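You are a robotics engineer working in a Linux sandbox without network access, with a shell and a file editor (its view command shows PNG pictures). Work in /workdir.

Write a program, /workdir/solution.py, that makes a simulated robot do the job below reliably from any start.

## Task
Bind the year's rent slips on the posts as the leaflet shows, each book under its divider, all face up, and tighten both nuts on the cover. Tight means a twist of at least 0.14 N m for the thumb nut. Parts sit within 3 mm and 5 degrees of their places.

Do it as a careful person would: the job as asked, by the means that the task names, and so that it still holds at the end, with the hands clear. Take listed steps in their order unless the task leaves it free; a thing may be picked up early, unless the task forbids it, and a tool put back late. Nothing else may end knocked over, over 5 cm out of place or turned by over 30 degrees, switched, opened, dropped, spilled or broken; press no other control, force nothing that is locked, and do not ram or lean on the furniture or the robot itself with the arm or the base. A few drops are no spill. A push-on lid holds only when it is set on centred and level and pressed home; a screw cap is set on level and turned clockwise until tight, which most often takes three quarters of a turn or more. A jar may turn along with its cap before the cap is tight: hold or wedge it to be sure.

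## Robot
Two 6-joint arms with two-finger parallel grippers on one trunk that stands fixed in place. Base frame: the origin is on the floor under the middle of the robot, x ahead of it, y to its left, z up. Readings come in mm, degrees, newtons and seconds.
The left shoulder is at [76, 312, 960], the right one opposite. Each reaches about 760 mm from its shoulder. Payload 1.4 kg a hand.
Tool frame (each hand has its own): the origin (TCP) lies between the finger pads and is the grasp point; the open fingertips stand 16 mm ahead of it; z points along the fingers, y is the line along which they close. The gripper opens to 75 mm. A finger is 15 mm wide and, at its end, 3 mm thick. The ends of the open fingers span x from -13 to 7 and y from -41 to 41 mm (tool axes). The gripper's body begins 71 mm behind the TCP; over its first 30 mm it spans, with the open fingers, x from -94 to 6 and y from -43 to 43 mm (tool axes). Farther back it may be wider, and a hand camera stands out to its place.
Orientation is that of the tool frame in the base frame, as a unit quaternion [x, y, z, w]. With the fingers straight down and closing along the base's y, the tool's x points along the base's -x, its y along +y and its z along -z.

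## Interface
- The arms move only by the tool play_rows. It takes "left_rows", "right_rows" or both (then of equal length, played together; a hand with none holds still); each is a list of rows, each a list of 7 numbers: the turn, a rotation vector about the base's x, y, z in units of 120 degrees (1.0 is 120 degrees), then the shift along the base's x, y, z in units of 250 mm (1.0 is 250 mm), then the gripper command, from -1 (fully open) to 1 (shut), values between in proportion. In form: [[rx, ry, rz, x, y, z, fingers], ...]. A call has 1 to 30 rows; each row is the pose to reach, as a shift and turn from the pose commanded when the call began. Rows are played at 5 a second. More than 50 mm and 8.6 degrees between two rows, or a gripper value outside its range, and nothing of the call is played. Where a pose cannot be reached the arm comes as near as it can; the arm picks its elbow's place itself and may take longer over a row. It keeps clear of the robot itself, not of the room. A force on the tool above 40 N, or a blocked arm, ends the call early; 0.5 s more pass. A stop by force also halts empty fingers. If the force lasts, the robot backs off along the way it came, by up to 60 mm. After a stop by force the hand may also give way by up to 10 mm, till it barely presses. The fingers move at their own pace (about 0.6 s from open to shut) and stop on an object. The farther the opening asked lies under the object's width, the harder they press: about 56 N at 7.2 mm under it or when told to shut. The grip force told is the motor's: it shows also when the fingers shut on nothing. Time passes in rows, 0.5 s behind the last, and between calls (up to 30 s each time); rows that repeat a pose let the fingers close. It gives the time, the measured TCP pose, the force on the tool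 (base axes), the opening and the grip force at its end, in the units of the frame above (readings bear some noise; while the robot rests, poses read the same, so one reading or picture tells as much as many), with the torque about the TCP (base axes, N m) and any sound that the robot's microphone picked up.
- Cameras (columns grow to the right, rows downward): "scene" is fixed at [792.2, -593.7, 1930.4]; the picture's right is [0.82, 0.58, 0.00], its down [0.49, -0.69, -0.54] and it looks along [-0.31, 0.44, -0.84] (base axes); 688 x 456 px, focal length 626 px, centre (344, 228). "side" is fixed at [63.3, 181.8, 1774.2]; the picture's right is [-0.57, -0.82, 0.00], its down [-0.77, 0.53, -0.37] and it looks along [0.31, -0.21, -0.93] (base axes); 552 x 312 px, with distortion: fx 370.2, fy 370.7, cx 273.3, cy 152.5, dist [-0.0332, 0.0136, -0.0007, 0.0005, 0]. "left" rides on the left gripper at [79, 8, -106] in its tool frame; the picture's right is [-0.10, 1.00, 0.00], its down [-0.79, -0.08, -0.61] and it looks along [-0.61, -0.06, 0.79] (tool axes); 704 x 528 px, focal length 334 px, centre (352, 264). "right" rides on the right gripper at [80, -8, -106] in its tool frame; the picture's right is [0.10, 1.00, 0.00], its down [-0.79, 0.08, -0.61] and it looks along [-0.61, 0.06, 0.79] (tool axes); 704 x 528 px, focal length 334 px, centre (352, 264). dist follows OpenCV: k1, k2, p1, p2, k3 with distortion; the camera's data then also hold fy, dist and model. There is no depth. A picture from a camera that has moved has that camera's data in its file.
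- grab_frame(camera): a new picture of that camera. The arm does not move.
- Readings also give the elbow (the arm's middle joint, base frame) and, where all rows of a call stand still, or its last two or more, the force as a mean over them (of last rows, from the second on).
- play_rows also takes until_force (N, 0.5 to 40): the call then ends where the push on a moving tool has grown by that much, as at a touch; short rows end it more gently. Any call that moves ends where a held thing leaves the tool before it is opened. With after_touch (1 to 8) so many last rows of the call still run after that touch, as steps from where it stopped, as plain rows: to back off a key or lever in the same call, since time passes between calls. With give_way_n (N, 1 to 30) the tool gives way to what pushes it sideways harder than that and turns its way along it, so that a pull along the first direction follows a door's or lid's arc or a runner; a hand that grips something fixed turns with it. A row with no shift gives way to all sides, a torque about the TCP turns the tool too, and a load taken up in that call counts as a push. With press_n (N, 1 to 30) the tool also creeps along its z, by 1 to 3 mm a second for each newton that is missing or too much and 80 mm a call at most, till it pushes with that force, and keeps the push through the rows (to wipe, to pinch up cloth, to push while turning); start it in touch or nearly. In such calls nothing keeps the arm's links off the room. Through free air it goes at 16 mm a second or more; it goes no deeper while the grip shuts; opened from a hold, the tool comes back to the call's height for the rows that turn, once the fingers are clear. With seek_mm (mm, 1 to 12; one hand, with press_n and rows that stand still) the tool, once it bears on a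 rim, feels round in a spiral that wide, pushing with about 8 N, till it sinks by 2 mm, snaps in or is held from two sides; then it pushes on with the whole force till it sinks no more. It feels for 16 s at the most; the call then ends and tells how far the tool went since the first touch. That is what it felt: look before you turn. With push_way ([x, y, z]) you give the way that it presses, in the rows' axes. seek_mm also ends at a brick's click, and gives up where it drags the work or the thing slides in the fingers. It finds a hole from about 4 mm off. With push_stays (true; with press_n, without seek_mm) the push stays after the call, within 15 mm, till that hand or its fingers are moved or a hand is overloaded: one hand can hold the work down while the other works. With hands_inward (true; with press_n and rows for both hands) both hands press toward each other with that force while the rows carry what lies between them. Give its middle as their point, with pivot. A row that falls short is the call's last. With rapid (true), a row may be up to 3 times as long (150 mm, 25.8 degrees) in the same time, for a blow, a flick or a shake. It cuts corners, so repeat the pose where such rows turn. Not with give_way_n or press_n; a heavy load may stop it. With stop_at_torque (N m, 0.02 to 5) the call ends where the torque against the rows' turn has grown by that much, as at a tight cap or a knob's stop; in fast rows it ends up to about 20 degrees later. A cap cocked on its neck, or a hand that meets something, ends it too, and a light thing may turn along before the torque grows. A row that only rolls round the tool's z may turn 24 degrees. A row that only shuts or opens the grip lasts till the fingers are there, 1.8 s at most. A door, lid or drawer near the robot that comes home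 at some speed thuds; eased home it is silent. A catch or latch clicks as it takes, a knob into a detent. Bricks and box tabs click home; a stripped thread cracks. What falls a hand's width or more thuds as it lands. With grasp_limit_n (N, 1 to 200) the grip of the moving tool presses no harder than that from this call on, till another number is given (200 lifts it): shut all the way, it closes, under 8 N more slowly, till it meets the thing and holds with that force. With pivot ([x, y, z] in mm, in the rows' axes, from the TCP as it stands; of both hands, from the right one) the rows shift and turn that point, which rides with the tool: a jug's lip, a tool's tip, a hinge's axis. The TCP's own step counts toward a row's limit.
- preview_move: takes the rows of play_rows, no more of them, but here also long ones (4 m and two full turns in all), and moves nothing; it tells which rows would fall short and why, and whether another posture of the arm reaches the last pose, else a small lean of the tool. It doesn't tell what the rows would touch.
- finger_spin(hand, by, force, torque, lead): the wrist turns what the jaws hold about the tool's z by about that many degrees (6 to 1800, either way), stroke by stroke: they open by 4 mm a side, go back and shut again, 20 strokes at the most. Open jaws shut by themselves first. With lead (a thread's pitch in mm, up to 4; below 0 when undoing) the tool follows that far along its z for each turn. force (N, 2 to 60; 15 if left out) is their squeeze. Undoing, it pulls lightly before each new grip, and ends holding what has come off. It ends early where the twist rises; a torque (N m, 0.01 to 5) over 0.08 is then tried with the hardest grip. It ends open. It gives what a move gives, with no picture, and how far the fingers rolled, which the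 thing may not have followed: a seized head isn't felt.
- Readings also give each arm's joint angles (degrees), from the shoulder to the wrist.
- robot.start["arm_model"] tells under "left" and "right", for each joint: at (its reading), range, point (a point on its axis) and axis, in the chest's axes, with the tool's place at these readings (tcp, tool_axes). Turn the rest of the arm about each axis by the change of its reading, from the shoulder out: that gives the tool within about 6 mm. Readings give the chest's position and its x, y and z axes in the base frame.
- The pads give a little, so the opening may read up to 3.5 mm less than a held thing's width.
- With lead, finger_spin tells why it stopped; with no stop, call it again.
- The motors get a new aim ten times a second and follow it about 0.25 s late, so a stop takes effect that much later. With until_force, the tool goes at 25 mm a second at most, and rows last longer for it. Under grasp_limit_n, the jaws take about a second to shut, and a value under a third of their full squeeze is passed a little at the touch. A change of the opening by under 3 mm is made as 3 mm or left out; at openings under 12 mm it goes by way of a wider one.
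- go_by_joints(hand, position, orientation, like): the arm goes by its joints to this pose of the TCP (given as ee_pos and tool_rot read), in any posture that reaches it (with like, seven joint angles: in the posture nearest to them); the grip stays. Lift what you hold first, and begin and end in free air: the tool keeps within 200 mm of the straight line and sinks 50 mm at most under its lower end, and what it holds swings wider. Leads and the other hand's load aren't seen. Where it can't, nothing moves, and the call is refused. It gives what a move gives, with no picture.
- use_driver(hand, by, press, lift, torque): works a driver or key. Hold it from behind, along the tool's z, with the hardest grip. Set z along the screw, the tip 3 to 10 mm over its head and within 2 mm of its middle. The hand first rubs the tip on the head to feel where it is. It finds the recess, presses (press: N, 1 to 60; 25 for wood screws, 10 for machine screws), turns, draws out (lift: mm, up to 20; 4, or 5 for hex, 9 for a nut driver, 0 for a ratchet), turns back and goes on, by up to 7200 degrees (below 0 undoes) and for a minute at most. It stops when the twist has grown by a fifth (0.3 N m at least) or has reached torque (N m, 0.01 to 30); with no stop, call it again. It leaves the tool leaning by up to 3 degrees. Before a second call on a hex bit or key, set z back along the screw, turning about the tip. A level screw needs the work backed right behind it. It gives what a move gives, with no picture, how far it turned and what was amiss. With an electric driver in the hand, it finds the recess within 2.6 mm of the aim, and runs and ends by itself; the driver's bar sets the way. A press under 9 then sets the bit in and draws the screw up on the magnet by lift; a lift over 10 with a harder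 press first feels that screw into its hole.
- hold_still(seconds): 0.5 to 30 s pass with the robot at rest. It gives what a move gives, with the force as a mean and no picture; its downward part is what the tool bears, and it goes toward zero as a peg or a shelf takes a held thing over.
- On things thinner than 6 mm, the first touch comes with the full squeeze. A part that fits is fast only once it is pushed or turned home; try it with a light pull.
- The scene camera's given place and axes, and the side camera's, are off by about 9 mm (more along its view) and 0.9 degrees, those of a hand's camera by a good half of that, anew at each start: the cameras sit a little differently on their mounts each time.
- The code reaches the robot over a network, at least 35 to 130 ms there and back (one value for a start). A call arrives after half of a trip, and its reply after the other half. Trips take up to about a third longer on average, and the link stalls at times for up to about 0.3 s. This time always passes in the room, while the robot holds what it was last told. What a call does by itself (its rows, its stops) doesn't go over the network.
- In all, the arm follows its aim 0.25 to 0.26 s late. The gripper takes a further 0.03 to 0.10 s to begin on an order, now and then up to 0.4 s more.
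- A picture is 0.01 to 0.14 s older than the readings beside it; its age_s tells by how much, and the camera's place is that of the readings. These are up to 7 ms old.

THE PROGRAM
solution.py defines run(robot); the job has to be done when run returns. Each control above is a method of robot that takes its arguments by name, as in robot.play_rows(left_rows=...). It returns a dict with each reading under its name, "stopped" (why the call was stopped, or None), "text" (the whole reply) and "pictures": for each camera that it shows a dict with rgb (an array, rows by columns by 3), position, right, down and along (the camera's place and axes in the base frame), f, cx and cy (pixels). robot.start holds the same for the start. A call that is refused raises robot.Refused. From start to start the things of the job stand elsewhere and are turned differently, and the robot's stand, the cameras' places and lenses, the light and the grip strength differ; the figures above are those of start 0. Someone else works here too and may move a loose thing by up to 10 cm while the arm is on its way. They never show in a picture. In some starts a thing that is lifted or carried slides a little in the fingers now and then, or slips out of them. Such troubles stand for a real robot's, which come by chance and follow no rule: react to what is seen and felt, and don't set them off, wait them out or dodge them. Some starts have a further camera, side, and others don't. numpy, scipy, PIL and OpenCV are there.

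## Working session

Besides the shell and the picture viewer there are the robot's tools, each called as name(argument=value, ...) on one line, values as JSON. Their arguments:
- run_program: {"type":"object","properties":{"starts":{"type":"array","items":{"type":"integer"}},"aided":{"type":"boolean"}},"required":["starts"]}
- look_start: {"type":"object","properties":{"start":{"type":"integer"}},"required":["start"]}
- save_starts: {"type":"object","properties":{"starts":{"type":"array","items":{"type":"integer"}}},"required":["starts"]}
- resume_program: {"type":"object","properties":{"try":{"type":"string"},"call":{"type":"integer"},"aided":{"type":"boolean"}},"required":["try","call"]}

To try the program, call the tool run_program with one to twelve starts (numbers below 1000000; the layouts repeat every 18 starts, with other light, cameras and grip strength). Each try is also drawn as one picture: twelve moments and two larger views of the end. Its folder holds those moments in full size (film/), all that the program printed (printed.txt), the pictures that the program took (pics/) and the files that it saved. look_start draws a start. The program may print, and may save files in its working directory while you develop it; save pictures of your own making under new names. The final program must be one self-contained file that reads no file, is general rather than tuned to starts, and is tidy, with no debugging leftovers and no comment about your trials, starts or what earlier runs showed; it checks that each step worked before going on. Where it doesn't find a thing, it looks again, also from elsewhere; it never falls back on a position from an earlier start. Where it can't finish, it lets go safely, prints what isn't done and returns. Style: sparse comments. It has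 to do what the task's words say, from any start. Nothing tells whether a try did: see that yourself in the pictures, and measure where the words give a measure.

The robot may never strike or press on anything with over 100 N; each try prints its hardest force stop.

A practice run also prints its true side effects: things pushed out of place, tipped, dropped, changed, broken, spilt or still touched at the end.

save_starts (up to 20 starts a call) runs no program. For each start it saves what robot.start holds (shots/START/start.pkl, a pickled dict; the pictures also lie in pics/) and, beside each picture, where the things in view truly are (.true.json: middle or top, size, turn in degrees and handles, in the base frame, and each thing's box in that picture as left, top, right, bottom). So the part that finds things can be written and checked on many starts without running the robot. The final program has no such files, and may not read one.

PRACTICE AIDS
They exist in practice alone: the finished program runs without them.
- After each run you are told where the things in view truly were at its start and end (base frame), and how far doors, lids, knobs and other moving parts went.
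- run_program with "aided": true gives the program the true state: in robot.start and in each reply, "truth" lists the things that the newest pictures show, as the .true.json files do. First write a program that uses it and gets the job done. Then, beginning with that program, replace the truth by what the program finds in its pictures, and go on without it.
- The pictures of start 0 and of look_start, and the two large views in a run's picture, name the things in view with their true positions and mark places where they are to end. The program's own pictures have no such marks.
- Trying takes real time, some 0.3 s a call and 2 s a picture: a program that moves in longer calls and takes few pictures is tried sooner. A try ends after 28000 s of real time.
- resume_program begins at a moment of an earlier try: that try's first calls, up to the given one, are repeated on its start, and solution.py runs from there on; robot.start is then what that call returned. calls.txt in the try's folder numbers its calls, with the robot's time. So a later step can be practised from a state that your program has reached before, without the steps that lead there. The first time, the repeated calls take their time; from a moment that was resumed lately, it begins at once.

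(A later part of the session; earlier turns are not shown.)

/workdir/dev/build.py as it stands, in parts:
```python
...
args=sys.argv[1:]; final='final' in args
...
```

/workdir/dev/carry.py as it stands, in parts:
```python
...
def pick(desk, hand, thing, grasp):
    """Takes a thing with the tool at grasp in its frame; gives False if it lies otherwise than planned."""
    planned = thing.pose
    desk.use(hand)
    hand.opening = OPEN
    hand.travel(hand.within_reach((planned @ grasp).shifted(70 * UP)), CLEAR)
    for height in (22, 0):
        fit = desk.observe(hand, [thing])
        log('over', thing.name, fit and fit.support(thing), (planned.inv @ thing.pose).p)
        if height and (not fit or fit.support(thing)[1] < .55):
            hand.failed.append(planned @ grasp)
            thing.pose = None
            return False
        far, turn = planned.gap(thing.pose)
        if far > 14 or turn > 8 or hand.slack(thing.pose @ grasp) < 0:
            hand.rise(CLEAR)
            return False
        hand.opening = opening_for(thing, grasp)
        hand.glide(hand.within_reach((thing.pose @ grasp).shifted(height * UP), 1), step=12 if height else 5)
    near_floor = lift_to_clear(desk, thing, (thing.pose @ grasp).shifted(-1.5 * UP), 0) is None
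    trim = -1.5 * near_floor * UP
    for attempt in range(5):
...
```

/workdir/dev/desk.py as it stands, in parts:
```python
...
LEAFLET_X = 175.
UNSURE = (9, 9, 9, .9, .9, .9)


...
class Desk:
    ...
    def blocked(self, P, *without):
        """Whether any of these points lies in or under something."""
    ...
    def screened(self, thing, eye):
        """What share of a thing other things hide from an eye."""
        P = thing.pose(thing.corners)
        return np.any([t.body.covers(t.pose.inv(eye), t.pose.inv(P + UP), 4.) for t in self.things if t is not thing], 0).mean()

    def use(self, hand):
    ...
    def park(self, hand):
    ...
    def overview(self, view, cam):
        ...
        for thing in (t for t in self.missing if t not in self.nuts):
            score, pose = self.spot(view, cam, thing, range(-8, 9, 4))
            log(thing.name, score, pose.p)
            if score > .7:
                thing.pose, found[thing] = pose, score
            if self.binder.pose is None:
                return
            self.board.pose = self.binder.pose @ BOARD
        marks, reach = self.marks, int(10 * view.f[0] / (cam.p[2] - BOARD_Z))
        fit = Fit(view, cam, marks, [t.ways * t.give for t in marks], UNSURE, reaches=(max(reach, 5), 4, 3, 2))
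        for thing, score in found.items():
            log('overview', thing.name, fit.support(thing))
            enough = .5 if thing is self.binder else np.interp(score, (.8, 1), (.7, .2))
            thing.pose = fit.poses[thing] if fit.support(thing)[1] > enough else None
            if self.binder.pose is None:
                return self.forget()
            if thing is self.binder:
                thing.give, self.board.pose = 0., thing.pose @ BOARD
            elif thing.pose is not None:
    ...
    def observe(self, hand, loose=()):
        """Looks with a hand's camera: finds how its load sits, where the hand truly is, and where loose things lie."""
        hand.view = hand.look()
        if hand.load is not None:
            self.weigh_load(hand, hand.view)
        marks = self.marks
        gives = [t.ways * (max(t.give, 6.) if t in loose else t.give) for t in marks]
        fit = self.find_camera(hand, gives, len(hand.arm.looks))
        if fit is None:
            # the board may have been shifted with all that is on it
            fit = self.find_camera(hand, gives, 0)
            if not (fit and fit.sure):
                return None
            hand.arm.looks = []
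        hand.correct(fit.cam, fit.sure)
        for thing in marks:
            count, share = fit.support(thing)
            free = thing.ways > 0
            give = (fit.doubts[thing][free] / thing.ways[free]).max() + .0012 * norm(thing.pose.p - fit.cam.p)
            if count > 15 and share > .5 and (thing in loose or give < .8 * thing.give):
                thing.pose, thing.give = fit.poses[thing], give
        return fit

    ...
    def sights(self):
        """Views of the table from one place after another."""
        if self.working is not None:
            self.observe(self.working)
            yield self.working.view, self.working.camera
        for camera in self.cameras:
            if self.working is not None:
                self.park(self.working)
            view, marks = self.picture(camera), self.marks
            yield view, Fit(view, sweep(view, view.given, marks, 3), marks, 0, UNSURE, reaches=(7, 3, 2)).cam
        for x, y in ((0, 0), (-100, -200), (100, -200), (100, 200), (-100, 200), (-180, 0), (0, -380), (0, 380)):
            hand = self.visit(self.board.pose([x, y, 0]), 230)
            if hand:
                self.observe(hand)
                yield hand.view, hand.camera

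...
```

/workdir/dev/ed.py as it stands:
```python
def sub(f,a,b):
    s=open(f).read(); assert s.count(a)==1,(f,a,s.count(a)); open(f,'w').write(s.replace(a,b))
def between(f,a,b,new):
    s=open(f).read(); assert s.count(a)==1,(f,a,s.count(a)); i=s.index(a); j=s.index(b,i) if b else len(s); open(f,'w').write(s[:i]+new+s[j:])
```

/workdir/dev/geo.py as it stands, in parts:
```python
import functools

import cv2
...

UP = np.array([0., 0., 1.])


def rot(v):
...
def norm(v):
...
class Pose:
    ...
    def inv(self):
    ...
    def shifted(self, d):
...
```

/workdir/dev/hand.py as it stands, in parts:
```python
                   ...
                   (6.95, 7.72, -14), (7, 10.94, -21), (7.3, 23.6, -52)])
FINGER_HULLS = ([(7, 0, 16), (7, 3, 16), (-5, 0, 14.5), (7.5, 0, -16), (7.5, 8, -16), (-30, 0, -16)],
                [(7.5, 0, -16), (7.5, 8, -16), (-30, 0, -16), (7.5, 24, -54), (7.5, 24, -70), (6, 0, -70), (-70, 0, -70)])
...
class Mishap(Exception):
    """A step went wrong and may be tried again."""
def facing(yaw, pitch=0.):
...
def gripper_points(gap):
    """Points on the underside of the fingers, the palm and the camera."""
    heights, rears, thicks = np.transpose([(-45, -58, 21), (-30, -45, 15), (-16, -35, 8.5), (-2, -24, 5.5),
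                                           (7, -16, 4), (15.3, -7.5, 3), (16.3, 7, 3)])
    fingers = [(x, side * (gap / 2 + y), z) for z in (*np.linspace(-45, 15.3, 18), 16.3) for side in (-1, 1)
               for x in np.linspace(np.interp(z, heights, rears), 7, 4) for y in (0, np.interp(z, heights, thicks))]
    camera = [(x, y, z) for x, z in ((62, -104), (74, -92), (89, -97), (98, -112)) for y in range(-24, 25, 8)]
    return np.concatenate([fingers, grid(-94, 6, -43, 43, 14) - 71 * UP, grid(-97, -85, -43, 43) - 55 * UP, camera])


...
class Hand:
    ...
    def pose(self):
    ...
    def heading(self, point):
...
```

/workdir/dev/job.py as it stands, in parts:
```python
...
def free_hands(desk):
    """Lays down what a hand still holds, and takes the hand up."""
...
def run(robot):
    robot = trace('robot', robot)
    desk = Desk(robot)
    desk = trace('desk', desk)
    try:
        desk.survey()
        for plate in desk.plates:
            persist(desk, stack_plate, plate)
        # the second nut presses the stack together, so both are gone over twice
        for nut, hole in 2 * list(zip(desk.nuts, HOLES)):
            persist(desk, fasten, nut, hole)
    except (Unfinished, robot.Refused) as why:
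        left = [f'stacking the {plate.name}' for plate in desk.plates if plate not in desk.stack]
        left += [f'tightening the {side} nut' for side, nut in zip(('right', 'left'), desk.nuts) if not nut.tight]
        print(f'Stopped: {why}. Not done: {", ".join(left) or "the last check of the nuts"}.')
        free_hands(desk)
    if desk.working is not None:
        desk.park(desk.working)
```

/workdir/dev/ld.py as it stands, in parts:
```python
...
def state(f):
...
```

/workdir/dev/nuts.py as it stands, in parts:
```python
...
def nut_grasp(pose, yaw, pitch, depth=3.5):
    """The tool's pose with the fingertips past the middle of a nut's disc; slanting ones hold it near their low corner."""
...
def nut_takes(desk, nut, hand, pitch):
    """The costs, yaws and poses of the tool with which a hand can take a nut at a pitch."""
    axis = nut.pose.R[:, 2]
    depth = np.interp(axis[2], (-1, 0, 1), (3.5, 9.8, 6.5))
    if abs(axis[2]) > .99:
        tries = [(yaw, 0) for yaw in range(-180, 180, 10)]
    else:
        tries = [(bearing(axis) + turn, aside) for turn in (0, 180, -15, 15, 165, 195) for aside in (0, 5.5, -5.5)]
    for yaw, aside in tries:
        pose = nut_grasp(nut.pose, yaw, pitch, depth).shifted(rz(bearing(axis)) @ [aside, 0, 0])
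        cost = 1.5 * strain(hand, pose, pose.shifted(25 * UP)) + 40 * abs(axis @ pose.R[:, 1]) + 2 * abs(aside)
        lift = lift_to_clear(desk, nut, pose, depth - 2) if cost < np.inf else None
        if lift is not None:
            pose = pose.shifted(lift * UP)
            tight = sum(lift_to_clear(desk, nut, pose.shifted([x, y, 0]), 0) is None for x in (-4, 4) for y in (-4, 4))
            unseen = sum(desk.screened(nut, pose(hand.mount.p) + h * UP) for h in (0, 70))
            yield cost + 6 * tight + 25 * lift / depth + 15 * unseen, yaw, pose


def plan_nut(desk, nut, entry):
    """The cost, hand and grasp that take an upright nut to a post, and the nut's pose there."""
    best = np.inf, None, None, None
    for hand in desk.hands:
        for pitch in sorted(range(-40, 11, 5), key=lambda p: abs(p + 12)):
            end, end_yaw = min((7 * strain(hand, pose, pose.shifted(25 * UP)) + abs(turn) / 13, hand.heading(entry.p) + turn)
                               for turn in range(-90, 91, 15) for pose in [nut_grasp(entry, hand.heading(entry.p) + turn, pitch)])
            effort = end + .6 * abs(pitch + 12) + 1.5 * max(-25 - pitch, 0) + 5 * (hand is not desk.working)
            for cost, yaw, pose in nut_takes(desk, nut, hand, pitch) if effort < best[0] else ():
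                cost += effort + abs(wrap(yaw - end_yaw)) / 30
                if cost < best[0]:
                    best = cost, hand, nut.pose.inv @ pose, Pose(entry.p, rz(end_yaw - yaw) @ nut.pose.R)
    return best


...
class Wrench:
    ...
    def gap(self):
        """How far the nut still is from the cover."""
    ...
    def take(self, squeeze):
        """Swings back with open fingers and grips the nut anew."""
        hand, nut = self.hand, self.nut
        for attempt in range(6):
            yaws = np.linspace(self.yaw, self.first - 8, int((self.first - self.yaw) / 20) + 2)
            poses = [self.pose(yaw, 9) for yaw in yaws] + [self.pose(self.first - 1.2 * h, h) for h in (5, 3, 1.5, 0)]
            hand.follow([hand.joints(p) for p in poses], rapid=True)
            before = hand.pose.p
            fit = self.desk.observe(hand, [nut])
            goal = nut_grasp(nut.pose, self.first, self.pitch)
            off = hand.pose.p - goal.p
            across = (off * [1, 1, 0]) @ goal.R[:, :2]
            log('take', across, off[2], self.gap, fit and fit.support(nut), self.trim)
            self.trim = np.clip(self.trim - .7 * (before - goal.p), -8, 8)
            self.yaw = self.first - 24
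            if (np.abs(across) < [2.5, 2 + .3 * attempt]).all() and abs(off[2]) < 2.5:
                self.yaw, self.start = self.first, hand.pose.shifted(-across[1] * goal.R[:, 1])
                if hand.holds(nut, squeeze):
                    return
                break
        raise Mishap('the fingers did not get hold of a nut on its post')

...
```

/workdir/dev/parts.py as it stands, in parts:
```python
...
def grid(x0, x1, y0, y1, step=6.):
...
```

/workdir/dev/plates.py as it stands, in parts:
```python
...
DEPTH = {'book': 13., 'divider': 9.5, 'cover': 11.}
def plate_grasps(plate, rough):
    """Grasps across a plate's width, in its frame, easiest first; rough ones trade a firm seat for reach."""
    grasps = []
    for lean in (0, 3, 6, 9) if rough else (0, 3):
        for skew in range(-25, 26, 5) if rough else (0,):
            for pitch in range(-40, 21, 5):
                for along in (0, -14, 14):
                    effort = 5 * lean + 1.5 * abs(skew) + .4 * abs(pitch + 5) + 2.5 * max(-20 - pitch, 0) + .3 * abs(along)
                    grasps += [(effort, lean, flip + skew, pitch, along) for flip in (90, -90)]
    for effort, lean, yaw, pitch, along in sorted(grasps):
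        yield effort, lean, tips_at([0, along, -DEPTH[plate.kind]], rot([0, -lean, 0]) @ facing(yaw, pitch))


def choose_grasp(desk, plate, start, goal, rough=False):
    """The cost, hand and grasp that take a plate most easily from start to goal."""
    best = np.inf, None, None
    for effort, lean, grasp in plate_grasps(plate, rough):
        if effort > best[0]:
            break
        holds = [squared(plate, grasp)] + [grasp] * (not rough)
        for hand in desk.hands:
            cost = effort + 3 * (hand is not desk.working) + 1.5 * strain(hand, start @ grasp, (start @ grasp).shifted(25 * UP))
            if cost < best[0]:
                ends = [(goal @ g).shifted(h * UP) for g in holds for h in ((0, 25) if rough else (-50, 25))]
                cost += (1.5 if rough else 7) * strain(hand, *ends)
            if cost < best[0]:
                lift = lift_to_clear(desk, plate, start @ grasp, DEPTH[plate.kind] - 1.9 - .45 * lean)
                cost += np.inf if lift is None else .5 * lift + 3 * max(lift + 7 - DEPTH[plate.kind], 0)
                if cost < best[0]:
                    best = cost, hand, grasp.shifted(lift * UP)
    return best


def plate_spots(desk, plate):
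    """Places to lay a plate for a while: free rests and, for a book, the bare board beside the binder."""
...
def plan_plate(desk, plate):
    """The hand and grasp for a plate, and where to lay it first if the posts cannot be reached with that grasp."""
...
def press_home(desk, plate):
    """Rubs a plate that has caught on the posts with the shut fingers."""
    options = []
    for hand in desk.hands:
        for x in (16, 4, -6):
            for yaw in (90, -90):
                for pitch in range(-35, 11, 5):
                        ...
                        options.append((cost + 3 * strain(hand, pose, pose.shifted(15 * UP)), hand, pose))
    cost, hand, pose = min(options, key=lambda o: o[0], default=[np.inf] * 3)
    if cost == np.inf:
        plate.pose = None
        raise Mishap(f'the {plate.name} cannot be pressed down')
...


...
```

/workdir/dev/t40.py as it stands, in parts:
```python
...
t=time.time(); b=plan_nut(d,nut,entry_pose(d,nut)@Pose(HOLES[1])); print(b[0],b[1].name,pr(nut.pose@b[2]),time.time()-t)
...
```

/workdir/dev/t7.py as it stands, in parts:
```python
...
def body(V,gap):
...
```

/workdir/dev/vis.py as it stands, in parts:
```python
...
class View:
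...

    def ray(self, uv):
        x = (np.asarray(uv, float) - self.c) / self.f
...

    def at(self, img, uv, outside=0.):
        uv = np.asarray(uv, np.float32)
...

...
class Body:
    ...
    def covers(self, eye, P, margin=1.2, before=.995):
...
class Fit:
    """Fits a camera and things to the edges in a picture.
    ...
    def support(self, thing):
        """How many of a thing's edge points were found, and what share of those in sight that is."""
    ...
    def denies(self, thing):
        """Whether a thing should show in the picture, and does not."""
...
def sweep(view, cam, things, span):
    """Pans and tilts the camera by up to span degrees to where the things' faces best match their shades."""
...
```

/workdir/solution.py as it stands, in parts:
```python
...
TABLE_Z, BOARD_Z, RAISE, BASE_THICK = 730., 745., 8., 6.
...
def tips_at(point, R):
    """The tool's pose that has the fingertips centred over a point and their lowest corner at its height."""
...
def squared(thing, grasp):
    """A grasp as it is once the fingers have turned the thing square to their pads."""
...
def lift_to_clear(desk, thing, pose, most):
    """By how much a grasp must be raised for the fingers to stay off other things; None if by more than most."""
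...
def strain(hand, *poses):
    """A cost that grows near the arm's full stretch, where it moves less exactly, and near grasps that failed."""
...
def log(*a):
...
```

View /workdir/pics/a.png

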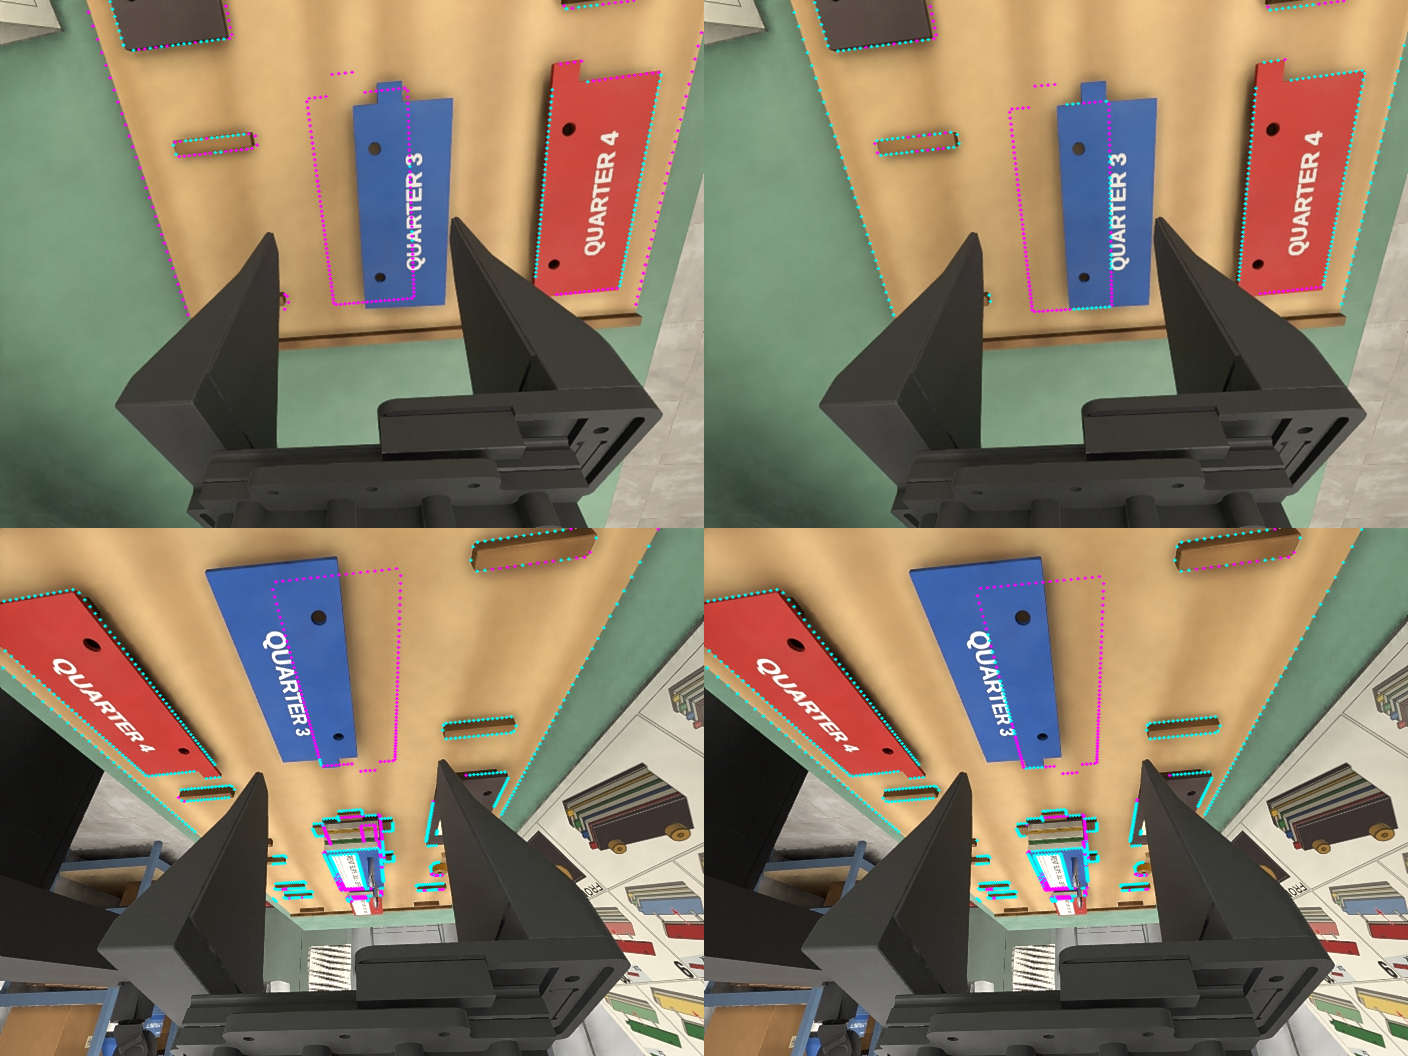

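```bash
cd /workdir/dev; cat > x.py <<'E'
from ed import *
sub('desk.py','''            if count > 15 and share > .5 and (thing in loose or give < .8 * thing.give):
''','''            better = give < .8 * thing.give and thing.pose.gap(fit.poses[thing])[0] < thing.give + 6
            if count > 15 and share > .5 and (thing in loose or better):
''')
sub('hand.py','''    return np.concatenate([fingers, grid(-94, 6, -43, 43, 14) - 71 * UP, grid(-97, -85, -43, 43) - 55 * UP, camera])
''','''    wide = max(gap / 2 + 25, 43)
    palm, slides = grid(-94, 6, -wide, wide, 12) - 68 * UP, grid(-97, -85, -wide, wide) - 55 * UP
    return np.concatenate([fingers, palm, slides, camera])
''')
sub('carry.py','''        if height and (not fit or fit.support(thing)[1] < .55):
            hand.failed.append(planned @ grasp)
            thing.pose = None
            return False
''','''        if fit and fit.denies(thing) or height and not (fit and fit.support(thing)[1] > .55):
            hand.failed.append(planned @ grasp)
            thing.pose = None
            raise Mishap(f'the {thing.name} does not show where it was')
''')
E
python3 x.py; cd ..; python3 dev/build.py; cd dev; cat t40.py; ls t3*.py; grep -l plan_plate t*.py
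```

```text
from ld import *
import time
d=state('/workdir/runs/039_start31/state386.pkl'); nut=d.nuts[1]
for h in d.hands:
    print(h.name,[(y,round(c)) for c,y,p in nut_takes(d,nut,h,-25)])
t=time.time(); b=plan_nut(d,nut,entry_pose(d,nut)@Pose(HOLES[1])); print(b[0],b[1].name,pr(nut.pose@b[2]),time.time()-t)
print([d.screened(nut,(nut.pose@b[2])(b[1].mount.p)+h*UP) for h in (0,22,70)])
t3.py
t30.py
t31.py
t32.py
t33.py
t34.py
t35.py
t36.py
t37.py
t38.py
t39.py
t28.py
```

```bash
cd /workdir/dev; cat > t53.py <<'E'
from ld import *
L=[]
S.log=lambda *a:L.append(a)
new=S.gripper_points
@functools.cache
def old(gap):
    P=new(gap); return P[(P[:,2]>-50)|(np.abs(P[:,1])<=43)]
for run in sys.argv[1:]:
  for s in sorted(glob.glob('/workdir/runs/%s/at*.pkl'%run)):
    out=[]
    for g in (old,new):
        d=state(s); S.gripper_points=g
        for h in d.hands: h.failed=[]
        if len(d.stack)==9 or len(d.stack)<3: break
        L.clear(); plan_plate(d,d.plates[len(d.stack)]); out.append(L[-1])
    if out and (abs(out[0][1]-out[1][1])>.01 or out[0][0]=='cover'): print(run,d.binder.pose.p.round(),*[(o[0],round(o[1]),*o[2:]) for o in (out if abs(out[0][1]-out[1][1])>.01 else out[:1])],sep='  ')
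E
python3 t53.py 047_start54 047_start55 047_start57 047_start63 047_start64 046_start23 046_start50 046_start62 042_start25 2>&1 | cut -c1-300
```

```text
047_start54  [ 429.   36.  751.]  ('cover', 18, 'left', '[ 0.    3.85  5.72][ 119.27 -119.27   15.7 ]', None)
047_start55  [ 530.   33.  751.]  ('cover', 95, 'left', '[-2.89 18.99  8.9 ][ 132.93 -103.91   30.69]', array([ 415.14,  114.75,  758.  ]))
047_start57  [473. -99. 751.]  ('cover', 63, 'right', '[ -0.9  -19.09   5.94][-126.92 -106.5   -22.38]', array([ 356.35, -178.45,  758.  ]))  ('cover', 65, 'right', '[-1.23 -5.15  5.93][-122.38 -113.18  -24.9 ]', array([ 356.35, -178.45,  758.  ]))
047_start63  [ 448. -158.  751.]  ('cover', 15, 'right', '[ 0.   -1.13  4.9 ][-124.72 -124.72   -5.45]', None)
047_start64  [459. -20. 751.]  ('cover', 85, 'left', '[-1.23 19.15  5.93][ 122.38 -113.18   24.9 ]', array([ 340.7 ,   57.55,  758.  ]))
046_start23  [444. -73. 751.]  ('cover', 47, 'left', '[-0.   20.9   6.73][113.44 113.44 -25.15]', None)
046_start50  [ 496.   57.  751.]  ('cover', 30, 'left', '[ 0.    5.17  5.94][ 116.4  -116.4    20.53]', None)
046_start62  [490. -66. 751.]  ('cover', 85, 'right', '[ -2.78 -19.15  10.26][-123.44 -116.3   -31.92]', array([ 374.69, -147.23,  758.  ]))  ('cover', 89, 'left', '[-3.17 22.71  6.37][ 85.5  122.1  -26.96]', array([ 374.69, -147.23,  758.  ]))
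042_start25  [ 436. -110.  751.]  ('cover', 18, 'right', '[ 0.   -3.85  5.72][-119.27 -119.27  -15.7 ]', None)
```

```bash
cd /workdir; for r in 55 63; do tail -75 runs/047_start$r/log.txt | grep -E "turn|take|wrench|STOP|SAVED" | cut -c1-110; echo; done; grep -h SOUND runs/04*/log.txt | sort | uniq -c | head
```

```text
581 turn -1.38 20.70 [-0.13, -0.03, 0.07] [5.8, -3.5, 0.2]
582 turn -6.78 20.70 [-0.04, -0.03, 0.08] [5.4, -3.1, 1.4]
583 turn -12.08 20.70 [-0.03, -0.03, 0.05] [4.5, -2.1, 1.3]
584 turn -17.40 20.70 [0.01, -0.04, 0.08] [4.6, -2.6, 0.5]
585 turn -22.76 20.70 [0.06, 0.16, 0.06] [5.2, -4.3, 1.5]
586 turn -28.37 20.70 [-0.09, -0.05, 0.08] [-4.7, 2.0, 0.7]
587 turn -34.22 20.70 [0.0, -0.08, 0.07] [-5.1, 0.7, -0.7]
590 take [ 0.  -0.1] 1.03 0.57 (61 0.91) [ 0.9  0.3  1.5]
592 turn -84.73 19.60 [-0.02, -0.14, 0.08] [-7.3, 1.6, -0.3]
595 take [ 0.  -1.3] 0.41 0.35 (64 0.96) [ 0.5  0.4  0.8]
597 turn -84.85 20.70 [0.04, -0.12, 0.06] [-3.3, 0.6, -0.3]
600 take [-0.1 -0.2] -0.60 0.08 (60 0.90) [ 0.4  0.8  0.6]
602 turn -84.50 20.70 [0.01, -0.13, 0.11] [-12.3, 4.6, -1.2]
605 take [ 0.7 -1.2] 0.78 -0.32 (58 0.87) [ 0.5  0.6  1.1]
607 turn -84.60 19.60 [0.12, -0.16, 0.1] [-14.7, 4.1, -0.4]
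610 take [-0.1  1. ] -0.25 -0.74 (62 0.98) [ 0.4  1.6  0.5]
612 STOP stopped in row 11 (left hand): the torque grew by the amount
612 turn -79.49 20.90 [-0.04, 0.05, -0.05] [9.2, -2.5, 2.6]
615 take [-1.5  1.4] -0.64 -0.89 (53 0.84) [ 0.7  1.3  0.2]
617 turn 29.78 19.80 [0.11, -0.05, 0.08] [10.8, -7.6, 0.1]
618 turn 25.61 19.80 [0.08, -0.02, 0.25] [6.5, -4.5, 0.8]
619 turn 21.61 19.30 [0.05, -0.06, 0.23] [6.3, -4.0, 1.1]
620 turn 18.09 19.30 [-0.02, 0.03, 0.26] [6.1, -3.9, 0.9]
621 turn 14.66 19.30 [-0.11, 0.0, 0.31] [5.2, -3.6, 1.7]
622 turn 11.46 19.30 [-0.03, 0.0, 0.35] [3.9, -3.6, 1.3]
623 turn 8.27 19.60 [-0.02, 0.0, 0.38] [5.0, -4.0, 0.7]
624 turn 5.06 19.60 [0.05, 0.13, 0.48] [8.5, -6.0, 1.1]
626 SAVED t=990
626 wrench left -35 15.62 -86.38
630 take [-1.2  1.9] -3.56 -0.12 (33 0.67) [ 0.  0.  0.]
632 take [ 0.2  0.6] 0.08 -0.32 (50 0.88) [-0.2 -1.   0.9]
634 STOP stopped in row 3 (left hand): the torque grew by the amount 
634 turn 5.56 19.60 [-0.21, -0.03, -0.18] [-8.1, 7.4, -2.9]
637 take [-0.7 -2. ] 1.47 -0.39 (53 0.93) [ 0.  -1.5  0.5]
639 take [-0.5 -0.7] 0.68 -0.54 (51 0.89) [-0.7 -0.5 -0.1]
641 turn 10.75 20.00 [-0.06, -0.05, 0.03] [5.7, -5.4, 0.5]
642 turn 6.29 19.30 [-0.05, 0.0, 0.14] [4.6, -3.9, 0.5]
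643 turn 2.88 19.60 [-0.01, 0.04, 0.31] [4.6, -4.9, 0.4]
644 turn -0.53 19.60 [-0.05, 0.06, 0.41] [3.4, -4.3, 0.9]
645 turn -3.95 19.60 [-0.01, 0.12, 0.47] [7.2, -7.0, 0.4]
647 SAVED t=1015
647 wrench left -25 35.14 -90.86
652 take [-1.5  1. ] -0.65 -1.02 (56 0.89) [ 0.  0.  0.]
654 STOP stopped in row 2 (left hand): the torque grew by the amount 
654 turn 31.16 20.90 [-0.11, -0.02, -0.13] [-8.0, 5.6, -0.4]
657 take [-1.7 -1. ] -0.46 -1.12 (56 0.89) [ 0.7 -0.5  0.6]
659 turn 31.51 20.70 [0.07, 0.11, 0.31] [7.7, -4.6, 0.3]
660 turn 27.63 20.70 [0.18, 0.12, 0.34] [9.7, -7.1, 1.2]
661 turn 23.43 20.70 [-0.01, 0.02, 0.2] [4.8, -3.8, 0.3]
662 turn 19.37 20.50 [-0.03, -0.03, 0.18] [6.0, -4.4, -0.1]
663 turn 14.62 20.20 [-0.04, -0.02, 0.08] [5.4, -4.1, 0.9]
664 turn 9.66 19.80 [0.11, 0.1, 0.04] [7.4, -4.7, 0.7]
665 turn 5.64 19.30 [0.06, -0.02, 0.22] [1.0, -1.1, -0.6]
666 turn 2.52 19.60 [0.13, 0.17, 0.35] [6.9, -3.8, 0.2]
667 turn -0.40 19.60 [0.16, 0.13, 0.53] [9.5, -6.9, -0.2]
668 turn -3.30 19.80 [0.09, 0.1, 0.48] [7.4, -4.1, 0.7]
670 SAVED t=1042

381 take [ 1.3  0.6] 0.54 5.30 (64 0.91) [ 0.  0.  0.]
383 turn -76.90 20.90 [-0.05, -0.08, 0.12] [-5.9, -2.1, -0.2]
386 take [-1.1 -0.3] 0.12 4.16 (62 0.89) [ 0.1  1.3 -0.5]
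388 turn -76.94 19.80 [0.03, -0.14, 0.09] [-6.1, -3.1, 1.2]
391 take [-0.7 -0.4] -0.83 3.48 (64 0.91) [ 0.3  1.3 -0.9]
393 turn -76.72 20.70 [-0.1, -0.08, 0.05] [3.6, 2.0, 2.2]
396 take [-1.   1.3] -1.00 2.75 (64 0.91) [-0.1  0.7 -0.4]
398 turn -76.81 19.60 [-0.08, -0.11, 0.08] [-6.4, -3.9, -0.8]
401 take [ 0.1 -0.2] -1.20 2.27 (65 0.93) [ 1.3  1.1  0.4]
403 turn -76.77 20.90 [-0.05, 0.02, 0.1] [-4.6, -3.7, 0.1]
406 take [-2.1  0.1] -0.16 1.62 (64 0.91) [ 0.2  1.2  0.8]
408 turn -76.93 19.60 [-0.13, 0.04, 0.03] [-4.7, -1.6, 0.7]
411 take [ 0.2  0.4] -1.03 1.30 (63 0.90) [ 1.6  0.8  1.1]
413 turn -76.73 20.90 [-0.05, 0.08, 0.1] [-0.2, -0.8, 1.4]
416 take [ 0.3 -0.4] 0.09 0.72 (61 0.87) [ 1.7  1.   1.6]
418 turn -76.95 19.60 [-0.09, -0.08, 0.09] [-4.7, -3.6, 0.1]
421 take [-1.1 -0.2] 0.08 0.15 (62 0.89) [ 1.5  1.1  1.3]
423 turn -76.88 20.70 [-0.03, 0.08, 0.07] [-2.9, -2.4, -0.4]
426 take [-0.8 -0.3] -0.13 -0.20 (56 0.80) [ 1.8  1.   1.1]
428 turn -76.75 19.60 [-0.01, -0.17, 0.08] [-6.6, -4.1, -0.1]
431 take [ 0.7  0.6] -0.09 -0.84 (58 0.83) [ 1.9  1.   1.1]
433 STOP stopped in row 16 (right hand): the torque grew by the amoun
433 turn -30.78 19.60 [-0.05, 0.02, -0.08] [3.5, 1.7, 1.7]
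436 take [-1.2 -1.1] -0.30 -1.19 (53 0.76) [ 1.6  1.5  1. ]
438 turn 128.79 20.70 [-0.13, 0.03, 0.3] [5.7, 2.6, 0.6]
439 turn 125.71 20.90 [-0.04, 0.0, 0.32] [4.9, 2.3, 0.4]
440 turn 122.13 20.90 [-0.09, -0.04, 0.27] [4.7, 2.2, 0.4]
441 turn 118.01 20.90 [-0.03, -0.01, 0.21] [4.9, 2.1, 0.1]
442 turn 113.67 20.50 [-0.05, 0.03, 0.14] [6.0, 1.4, 0.9]
443 turn 109.14 20.30 [-0.07, 0.06, 0.06] [5.1, 1.5, -0.1]
444 turn 103.80 20.00 [0.05, 0.0, -0.01] [4.6, 2.2, -0.5]
445 turn 99.49 19.40 [0.04, -0.01, 0.12] [5.1, 1.6, -0.6]
446 turn 96.22 19.40 [0.05, 0.04, 0.32] [4.9, 1.3, 1.0]
447 turn 93.50 19.40 [-0.01, 0.04, 0.35] [3.9, 1.3, 0.3]
448 turn 90.63 19.60 [0.03, 0.03, 0.49] [-1.7, -0.6, -0.2]
449 turn 87.80 19.60 [0.04, -0.04, 0.38] [3.6, 1.5, -0.4]
451 SAVED t=758
451 wrench right -15 122.24 -87.76
455 take [-0.5 -0.2] -2.37 -1.24 (58 0.83) [ 0.  0.  0.]
457 STOP stopped in row 3 (right hand): the torque grew by the amount
457 turn 116.83 20.90 [0.06, 0.01, -0.13] [-5.2, -0.8, -1.1]
460 take [ 1.5  0.5] 0.65 -1.18 (55 0.79) [ 0.5  0.3  1.2]
462 turn 118.68 20.30 [0.1, -0.09, 0.42] [-0.5, -0.9, 0.0]
463 turn 115.13 20.50 [-0.02, -0.05, 0.36] [4.1, 0.7, 0.2]
465 SAVED t=775
465 wrench right -15 132.45 -77.55
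470 take [-0.8 -0.2] -1.55 -1.14 (53 0.76) [ 0.  0.  0.]
472 STOP stopped in row 2 (right hand): the torque grew by the amount
472 turn 129.55 20.20 [0.06, -0.01, -0.01] [-5.4, -1.6, -2.0]
475 take [ 1.6 -0.5] 0.73 -1.03 (51 0.73) [ 0.5  0.8  1. ]
477 turn 129.25 19.60 [-0.06, 0.02, 0.43] [5.1, 0.9, -0.2]
478 turn 126.03 19.60 [0.0, -0.09, 0.5] [4.4, 1.4, 0.0]
480 SAVED t=793
```

```bash
cd /workdir; cat dev/build.py; python3 dev/build.py final; python3 -m py_compile solution.py; wc solution.py; awk 'length>120{print FILENAME": "FNR": "$0}' dev/{geo,kin,vis,parts,hand,desk,carry,plates,nuts,job}.py | grep -v "log("; python3 -m pyflakes solution.py 2>&1 | head; python3 - <<'E'
import ast,re,collections
s=open('/workdir/solution.py').read(); t=ast.parse(s)
st=collections.Counter(); ld=collections.Counter()
for n in ast.walk(t):
    if isinstance(n,ast.Attribute): (st if isinstance(n.ctx,ast.Store) else ld)[n.attr]+=1
    if isinstance(n,ast.Name): (st if isinstance(n.ctx,ast.Store) else ld)[n.id]+=1
    if isinstance(n,(ast.FunctionDef,ast.ClassDef)): st[n.name]+=1
print([k for k in st if not ld[k]])
for f in ast.walk(t):
    if isinstance(f,ast.FunctionDef):
        S={n.id for n in ast.walk(f) if isinstance(n,ast.Name) and isinstance(n.ctx,ast.Store)}|{a.arg for a in f.args.args}
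        Ld={n.id for n in ast.walk(f) if isinstance(n,ast.Name) and isinstance(n.ctx,ast.Load)}
        u=S-Ld-{'_','self','cls'}
        if u: print(f.name,u)
E
```

```text
import sys,re
args=sys.argv[1:]; final='final' in args
resume=[a for a in args if ':' in a]; extra=[a for a in args if ':' not in a and a!='final']
out=[]
for m in 'geo kin vis parts hand desk carry plates nuts job'.split()+([] if final else ['dbg'])+extra:
    s=open(f'/workdir/dev/{m}.py').read()
    s=re.sub(r'^from (geo|vis|kin|kit|parts|desk|job|nuts|plates|hand|carry) import \*\n','',s,flags=re.M)
    out.append(s.strip('\n')+'\n')
s='\n\n'.join(out)
if final: s=re.sub(r'^ *(\w+ = )?(log|trace)\(.*\n','',s,flags=re.M)
if resume: s=s.replace('RESUME=None','RESUME=%r'%(resume[0].split(':'),))
open('/workdir/solution.py','w').write(s)
 1803 11019 83806 solution.py
dev/kin.py: 55:         d = np.array([np.hypot(w[0], w[1]), w[2]]) - self.shoulder - self.link * np.array([np.sin(slope), np.cos(slope)])
dev/kin.py: 62:         return np.array([-self.side * heading, *np.degrees([lift, elbow, slope - lift - elbow]), swing, roll]), a + b - c
dev/vis.py: 72:                 dull = (self.H > 40) & (self.S > .33) & (self.V < .42) | (self.H > 37.5) & (self.S > .54) & (self.V < .48)
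dev/hand.py: 11:                 [(7.5, 0, -16), (7.5, 8, -16), (-30, 0, -16), (7.5, 24, -54), (7.5, 24, -70), (6, 0, -70), (-70, 0, -70)])
dev/desk.py: 66:         return np.any([t.body.covers(t.pose.inv(eye), t.pose.inv(P + UP), 4.) for t in self.things if t is not thing], 0).mean()
dev/desk.py: 156:             spread = (25, 25, 10, 5, 5, 4) if not known else (6, 6, 5, 1.2, 1.2, 1.2) if span or known < 3 else (3, 3, 3, .5, .5, .5)
dev/plates.py: 13:                     effort = 5 * lean + 1.5 * abs(skew) + .4 * abs(pitch + 5) + 2.5 * max(-20 - pitch, 0) + .3 * abs(along)
dev/plates.py: 27:             cost = effort + 3 * (hand is not desk.working) + 1.5 * strain(hand, start @ grasp, (start @ grasp).shifted(25 * UP))
dev/plates.py: 56:         onward = sorted(((choose_grasp(desk, plate, s, entry)[0], s) for s in plate_spots(desk, plate)), key=lambda o: o[0])
dev/nuts.py: 9:     """The tool's pose with the fingertips past the middle of a nut's disc; slanting ones hold it near their low corner."""
dev/nuts.py: 90:             end, end_yaw = min((7 * strain(hand, pose, pose.shifted(25 * UP)) + abs(turn) / 13, hand.heading(entry.p) + turn)
dev/nuts.py: 91:                                for turn in range(-90, 91, 15) for pose in [nut_grasp(entry, hand.heading(entry.p) + turn, pitch)])
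python3.13: No module named pyflakes
['__matmul__', '__call__', 'ray', '_']
take {'fit'}
```

```bash
cd /workdir/dev; cat > x.py <<'E'
from ed import *
sub('kin.py','''        d = np.array([np.hypot(w[0], w[1]), w[2]]) - self.shoulder - self.link * np.array([np.sin(slope), np.cos(slope)])
''','''        d = np.array([norm(w[:2]), w[2]]) - self.shoulder - self.link * np.array([np.sin(slope), np.cos(slope)])
''')
sub('kin.py','''        return np.array([-self.side * heading, *np.degrees([lift, elbow, slope - lift - elbow]), swing, roll]), a + b - c
''','''        q = np.array([-self.side * heading, *np.degrees([lift, elbow, slope - lift - elbow]), swing, roll])
        return q, a + b - c
''')
sub('vis.py','''                dull = (self.H > 40) & (self.S > .33) & (self.V < .42) | (self.H > 37.5) & (self.S > .54) & (self.V < .48)
                m |= (glint | dull) & (self.H < 70)
''','''                dull = (self.H > 40) & (self.S > .33) & (self.V < .42)
                grazed = (self.H > 37.5) & (self.S > .54) & (self.V < .48)
                m |= (glint | dull | grazed) & (self.H < 70)
''')
between('vis.py','    def ray(self','    def at(self','')
between('hand.py','FINGER_HULLS = (','PALM = ','''KNUCKLE = [(7.5, 0, -16), (7.5, 8, -16), (-30, 0, -16)]
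FINGER_HULLS = (KNUCKLE + [(7, 0, 16), (7, 3, 16), (-5, 0, 14.5)],
                KNUCKLE + [(7.5, 24, -54), (7.5, 24, -70), (6, 0, -70), (-70, 0, -70)])
''')
sub('desk.py','''        P = thing.pose(thing.corners)
        return np.any([t.body.covers(t.pose.inv(eye), t.pose.inv(P + UP), 4.) for t in self.things if t is not thing], 0).mean()
''','''        P, others = thing.pose(thing.corners) + UP, [t for t in self.things if t is not thing]
        return np.any([t.body.covers(t.pose.inv(eye), t.pose.inv(P), 4.) for t in others], 0).mean()
''')
sub('desk.py','''            spread = (25, 25, 10, 5, 5, 4) if not known else (6, 6, 5, 1.2, 1.2, 1.2) if span or known < 3 else (3, 3, 3, .5, .5, .5)
''','''            spread = SPREADS['unknown' if not known else 'rough' if span or known < 3 else 'known']
''')
sub('desk.py','''UNSURE = (9, 9, 9, .9, .9, .9)
''','''# how far a camera may be off along and about x, y, z
SPREADS = {
    'fixed': (9, 9, 9, .9, .9, .9),
    'unknown': (25, 25, 10, 5, 5, 4),
    'rough': (6, 6, 5, 1.2, 1.2, 1.2),
    'known': (3, 3, 3, .5, .5, .5),
}
''')
sub('desk.py','''        marks, reach = self.marks, int(10 * view.f[0] / (cam.p[2] - BOARD_Z))
        fit = Fit(view, cam, marks, [t.ways * t.give for t in marks], UNSURE, reaches=(max(reach, 5), 4, 3, 2))
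''','''        marks, reach = self.marks, max(int(10 * view.f[0] / (cam.p[2] - BOARD_Z)), 5)
        fit = Fit(view, cam, marks, [t.ways * t.give for t in marks], SPREADS['fixed'], reaches=(reach, 4, 3, 2))
''')
sub('desk.py','''            yield view, Fit(view, sweep(view, view.given, marks, 3), marks, 0, UNSURE, reaches=(7, 3, 2)).cam
''','''            yield view, Fit(view, sweep(view, view.given, marks, 3), marks, 0, SPREADS['fixed'], reaches=(7, 3, 2)).cam
''')
between('plates.py','''    grasps = []
    for lean in''','''    for effort, lean, yaw, pitch, along in sorted''','''    leans, skews = ((0, 3, 6, 9), range(-25, 26, 5)) if rough else ((0, 3), (0,))
    grasps = []
    for lean, skew, pitch, along in itertools.product(leans, skews, range(-40, 21, 5), (0, -14, 14)):
        effort = 5 * lean + 1.5 * abs(skew) + .4 * abs(pitch + 5) + 2.5 * max(-20 - pitch, 0) + .3 * abs(along)
        grasps += [(effort, lean, flip + skew, pitch, along) for flip in (90, -90)]
''')
sub('plates.py','''        holds = [squared(plate, grasp)] + [grasp] * (not rough)
''','''        pose, holds = start @ grasp, [squared(plate, grasp)] + [grasp] * (not rough)
''')
sub('plates.py','''1.5 * strain(hand, start @ grasp, (start @ grasp).shifted(25 * UP))''','''1.5 * strain(hand, pose, pose.shifted(25 * UP))''')
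sub('plates.py','''lift_to_clear(desk, plate, start @ grasp, DEPTH''','''lift_to_clear(desk, plate, pose, DEPTH''')
sub('plates.py','''        onward = sorted(((choose_grasp(desk, plate, s, entry)[0], s) for s in plate_spots(desk, plate)), key=lambda o: o[0])
        for later, spot in onward:
''','''        onward = [(choose_grasp(desk, plate, spot, entry)[0], spot) for spot in plate_spots(desk, plate)]
        for later, spot in sorted(onward, key=first):
''')
between('plates.py','''    for hand in desk.hands:
        for x in (16, 4, -6):''','''    cost, hand, pose = min(options''','''    for hand, x, yaw, pitch in itertools.product(desk.hands, (16, 4, -6), (90, -90), range(-35, 11, 5)):
        pose = tips_at(plate.pose([x, 0, 0]), desk.binder.pose.R @ facing(yaw, pitch))
        if not desk.blocked(pose(gripper_points(8)) - 3 * UP, plate, *desk.stack):
            cost = abs(x - 16) + .4 * abs(pitch + 5) + 10 * (hand is not desk.working)
            options.append((cost + 3 * strain(hand, pose, pose.shifted(15 * UP)), hand, pose))
''')
sub('nuts.py','''    """The tool's pose with the fingertips past the middle of a nut's disc; slanting ones hold it near their low corner."""''',
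'''    """The tool's pose with the fingertips past the middle of a nut's disc; slanting ones use their low corner."""''')
sub('nuts.py','''        for pitch in sorted(range(-40, 11, 5), key=lambda p: abs(p + 12)):
            end, end_yaw = min((7 * strain(hand, pose, pose.shifted(25 * UP)) + abs(turn) / 13, hand.heading(entry.p) + turn)
                               for turn in range(-90, 91, 15) for pose in [nut_grasp(entry, hand.heading(entry.p) + turn, pitch)])
''','''        ahead = hand.heading(entry.p)
        for pitch in sorted(range(-40, 11, 5), key=lambda p: abs(p + 12)):
            ends = {yaw: nut_grasp(entry, yaw, pitch) for yaw in ahead + np.arange(-90, 91, 15)}
            end, end_yaw = min((7 * strain(hand, pose, pose.shifted(25 * UP)) + abs(yaw - ahead) / 13, yaw)
                               for yaw, pose in ends.items())
''')
sub('nuts.py','''            fit = self.desk.observe(hand, [nut])
''','''            self.desk.observe(hand, [nut])
''')
sub('nuts.py',"fit and fit.support(nut), self.trim","SEEN['fit'].support(nut), self.trim")
sub('geo.py','''import functools
''','''"""Binds the rent slips: stacks the books, the dividers and the cover on the posts and tightens both nuts."""
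import contextlib
import functools
import itertools
import operator
''')
sub('geo.py','''UP = np.array([0., 0., 1.])
''','''UP = np.array([0., 0., 1.])
first_item = operator.itemgetter(0)
''')
import re
for f in ('desk.py','plates.py','nuts.py'):
    s=open(f).read(); s=re.sub(r'key=lambda (\w): \1\[0\]','key=first_item',s).replace('key=first)','key=first_item)'); open(f,'w').write(s)
between('job.py','    except (Unfinished, robot.Refused) as why:',None,'''    except Exception as why:
        left = [f'stacking the {plate.name}' for plate in desk.plates if plate not in desk.stack]
        left += [f'tightening the {side} nut' for side, nut in zip(('right', 'left'), desk.nuts) if not nut.tight]
        print(f'Stopped: {why}. Not done: {", ".join(left)}.')
        log(__import__('traceback').format_exc())
        with contextlib.suppress(robot.Refused):
            free_hands(desk)
    if desk.working is not None:
        with contextlib.suppress(robot.Refused):
            desk.park(desk.working)
''')
sub('build.py','''    out.append(s.strip('\\n')+'\\n')
''','''    out.append(('# %s\\n\\n'%HEAD[m] if m in HEAD else '')+s.strip('\\n')+'\\n')
''')
sub('build.py','''out=[]
''','''out=[]
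HEAD=dict(kin='--- The arms ---',vis='--- Fitting edges to pictures ---',parts='--- The parts ---',hand='--- Moving a hand ---',desk='--- Keeping track of the table ---',carry='--- Taking and placing ---',plates='--- Books, dividers and cover ---',nuts='--- Nuts ---',job='--- The job ---')
''')
E
python3 x.py; cd ..; python3 dev/build.py final; python3 -m py_compile solution.py; awk 'length>120{print FNR": "$0}' solution.py; grep -n "SEEN\|log(\|trace(\|pr(" solution.py; tail -75 solution.py; python3 dev/build.py; cd dev; python3 t53.py 047_start57 046_start62 | cut -c1-300; python3 t40.py
```

```text
def tighten(desk, nut):
    wrench = Wrench(desk, nut)
    for _ in range(int(8 * 360 / (wrench.first - wrench.last)) + 3):
        if wrench.run_down() and wrench.gap < 2 and wrench.snug():
            nut.tight = True
            return wrench.hand.rise(CLEAR + 10)
    raise Mishap('a nut did not come tight')


# --- The job ---

def free_hands(desk):
    """Lays down what a hand still holds, and takes the hand up."""
    hand = desk.working
    if hand is None:
        return
    load = hand.load
    if load is not None and hand.gap > load.width - 12:
        if load in desk.plates:
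            spots = plate_spots(desk, load)
        else:
            spots = [resting(load, s, (hand.pose @ hand.held).R) for s in nut_spots(desk, load)]
        spot = min(spots, key=lambda s: strain(hand, s @ hand.held.inv) + norm(s.p - hand.pose.p) / 100, default=None)
        if spot is not None:
            try:
                return put_down(desk, hand, spot)
            except Mishap:
                pass
    if hand.load is not None:
        hand.load.pose = None
        hand.release()
    elif hand.opening == 0:
        hand.grip(min(hand.gap + 15, OPEN))
    hand.rise(CLEAR + 10)


def persist(desk, step, *args):
    """Repeats a step until it reports success."""
    for _ in range(20):
        try:
            if step(desk, *args):
                return
        except (Mishap, desk.robot.Refused) as mishap:
            print(f'Trying again: {mishap}.')
            free_hands(desk)
    raise Unfinished('a step kept failing')


def fasten(desk, nut, hole):
    """One attempt to get a nut tight on a post, or a step nearer to it."""
    if not (nut.tight or set_nut(desk, nut, hole)):
        return False
    nut.tight = False
    tighten(desk, nut)
    return True


def run(robot):
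    desk = Desk(robot)
    try:
        desk.survey()
        for plate in desk.plates:
            persist(desk, stack_plate, plate)
        # the second nut presses the stack together, so both are gone over twice
        for nut, hole in 2 * list(zip(desk.nuts, HOLES)):
            persist(desk, fasten, nut, hole)
    except Exception as why:
        left = [f'stacking the {plate.name}' for plate in desk.plates if plate not in desk.stack]
        left += [f'tightening the {side} nut' for side, nut in zip(('right', 'left'), desk.nuts) if not nut.tight]
        print(f'Stopped: {why}. Not done: {", ".join(left)}.')
        with contextlib.suppress(robot.Refused):
            free_hands(desk)
    if desk.working is not None:
        with contextlib.suppress(robot.Refused):
            desk.park(desk.working)
047_start57  [473. -99. 751.]  ('cover', 63, 'right', '[ -0.9  -19.09   5.94][-126.92 -106.5   -22.38]', array([ 356.35, -178.45,  758.  ]))  ('cover', 65, 'right', '[-1.23 -5.15  5.93][-122.38 -113.18  -24.9 ]', array([ 356.35, -178.45,  758.  ]))
046_start62  [490. -66. 751.]  ('cover', 85, 'right', '[ -2.78 -19.15  10.26][-123.44 -116.3   -31.92]', array([ 374.69, -147.23,  758.  ]))  ('cover', 89, 'left', '[-3.17 22.71  6.37][ 85.5  122.1  -26.96]', array([ 374.69, -147.23,  758.  ]))
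left [(-80, 17), (-70, 4), (-60, 20), (-50, 26), (-40, 27), (-30, 25), (-20, 19), (-10, 10), (20, 38)]
right [(-60, 27), (-50, 27), (-40, 24), (-30, 19), (-20, 9), (-10, 8), (20, 25), (30, 8), (40, 2), (50, 2), (60, 8), (70, 2), (80, 8), (90, 3), (100, 4), (110, 5), (120, 10)]
18.733747392610546 left [495.92 -38.08 763.73][ 90.8  129.67 -20.13] 0.44453907012939453
[np.float64(0.0), np.float64(0.0), np.float64(0.0)]
```

```bash
cd /workdir; python3 dev/build.py; python3 -m py_compile solution.py; mkdir -p old/dev_048; cp dev/{geo,kin,vis,parts,hand,desk,carry,plates,nuts,job,dbg,build}.py old/dev_048/; df -h /workdir | tail -1; du -sh runs
```

```text
/dev/vda        252G  9.5G   72G  12% /
7.6G	runs
```

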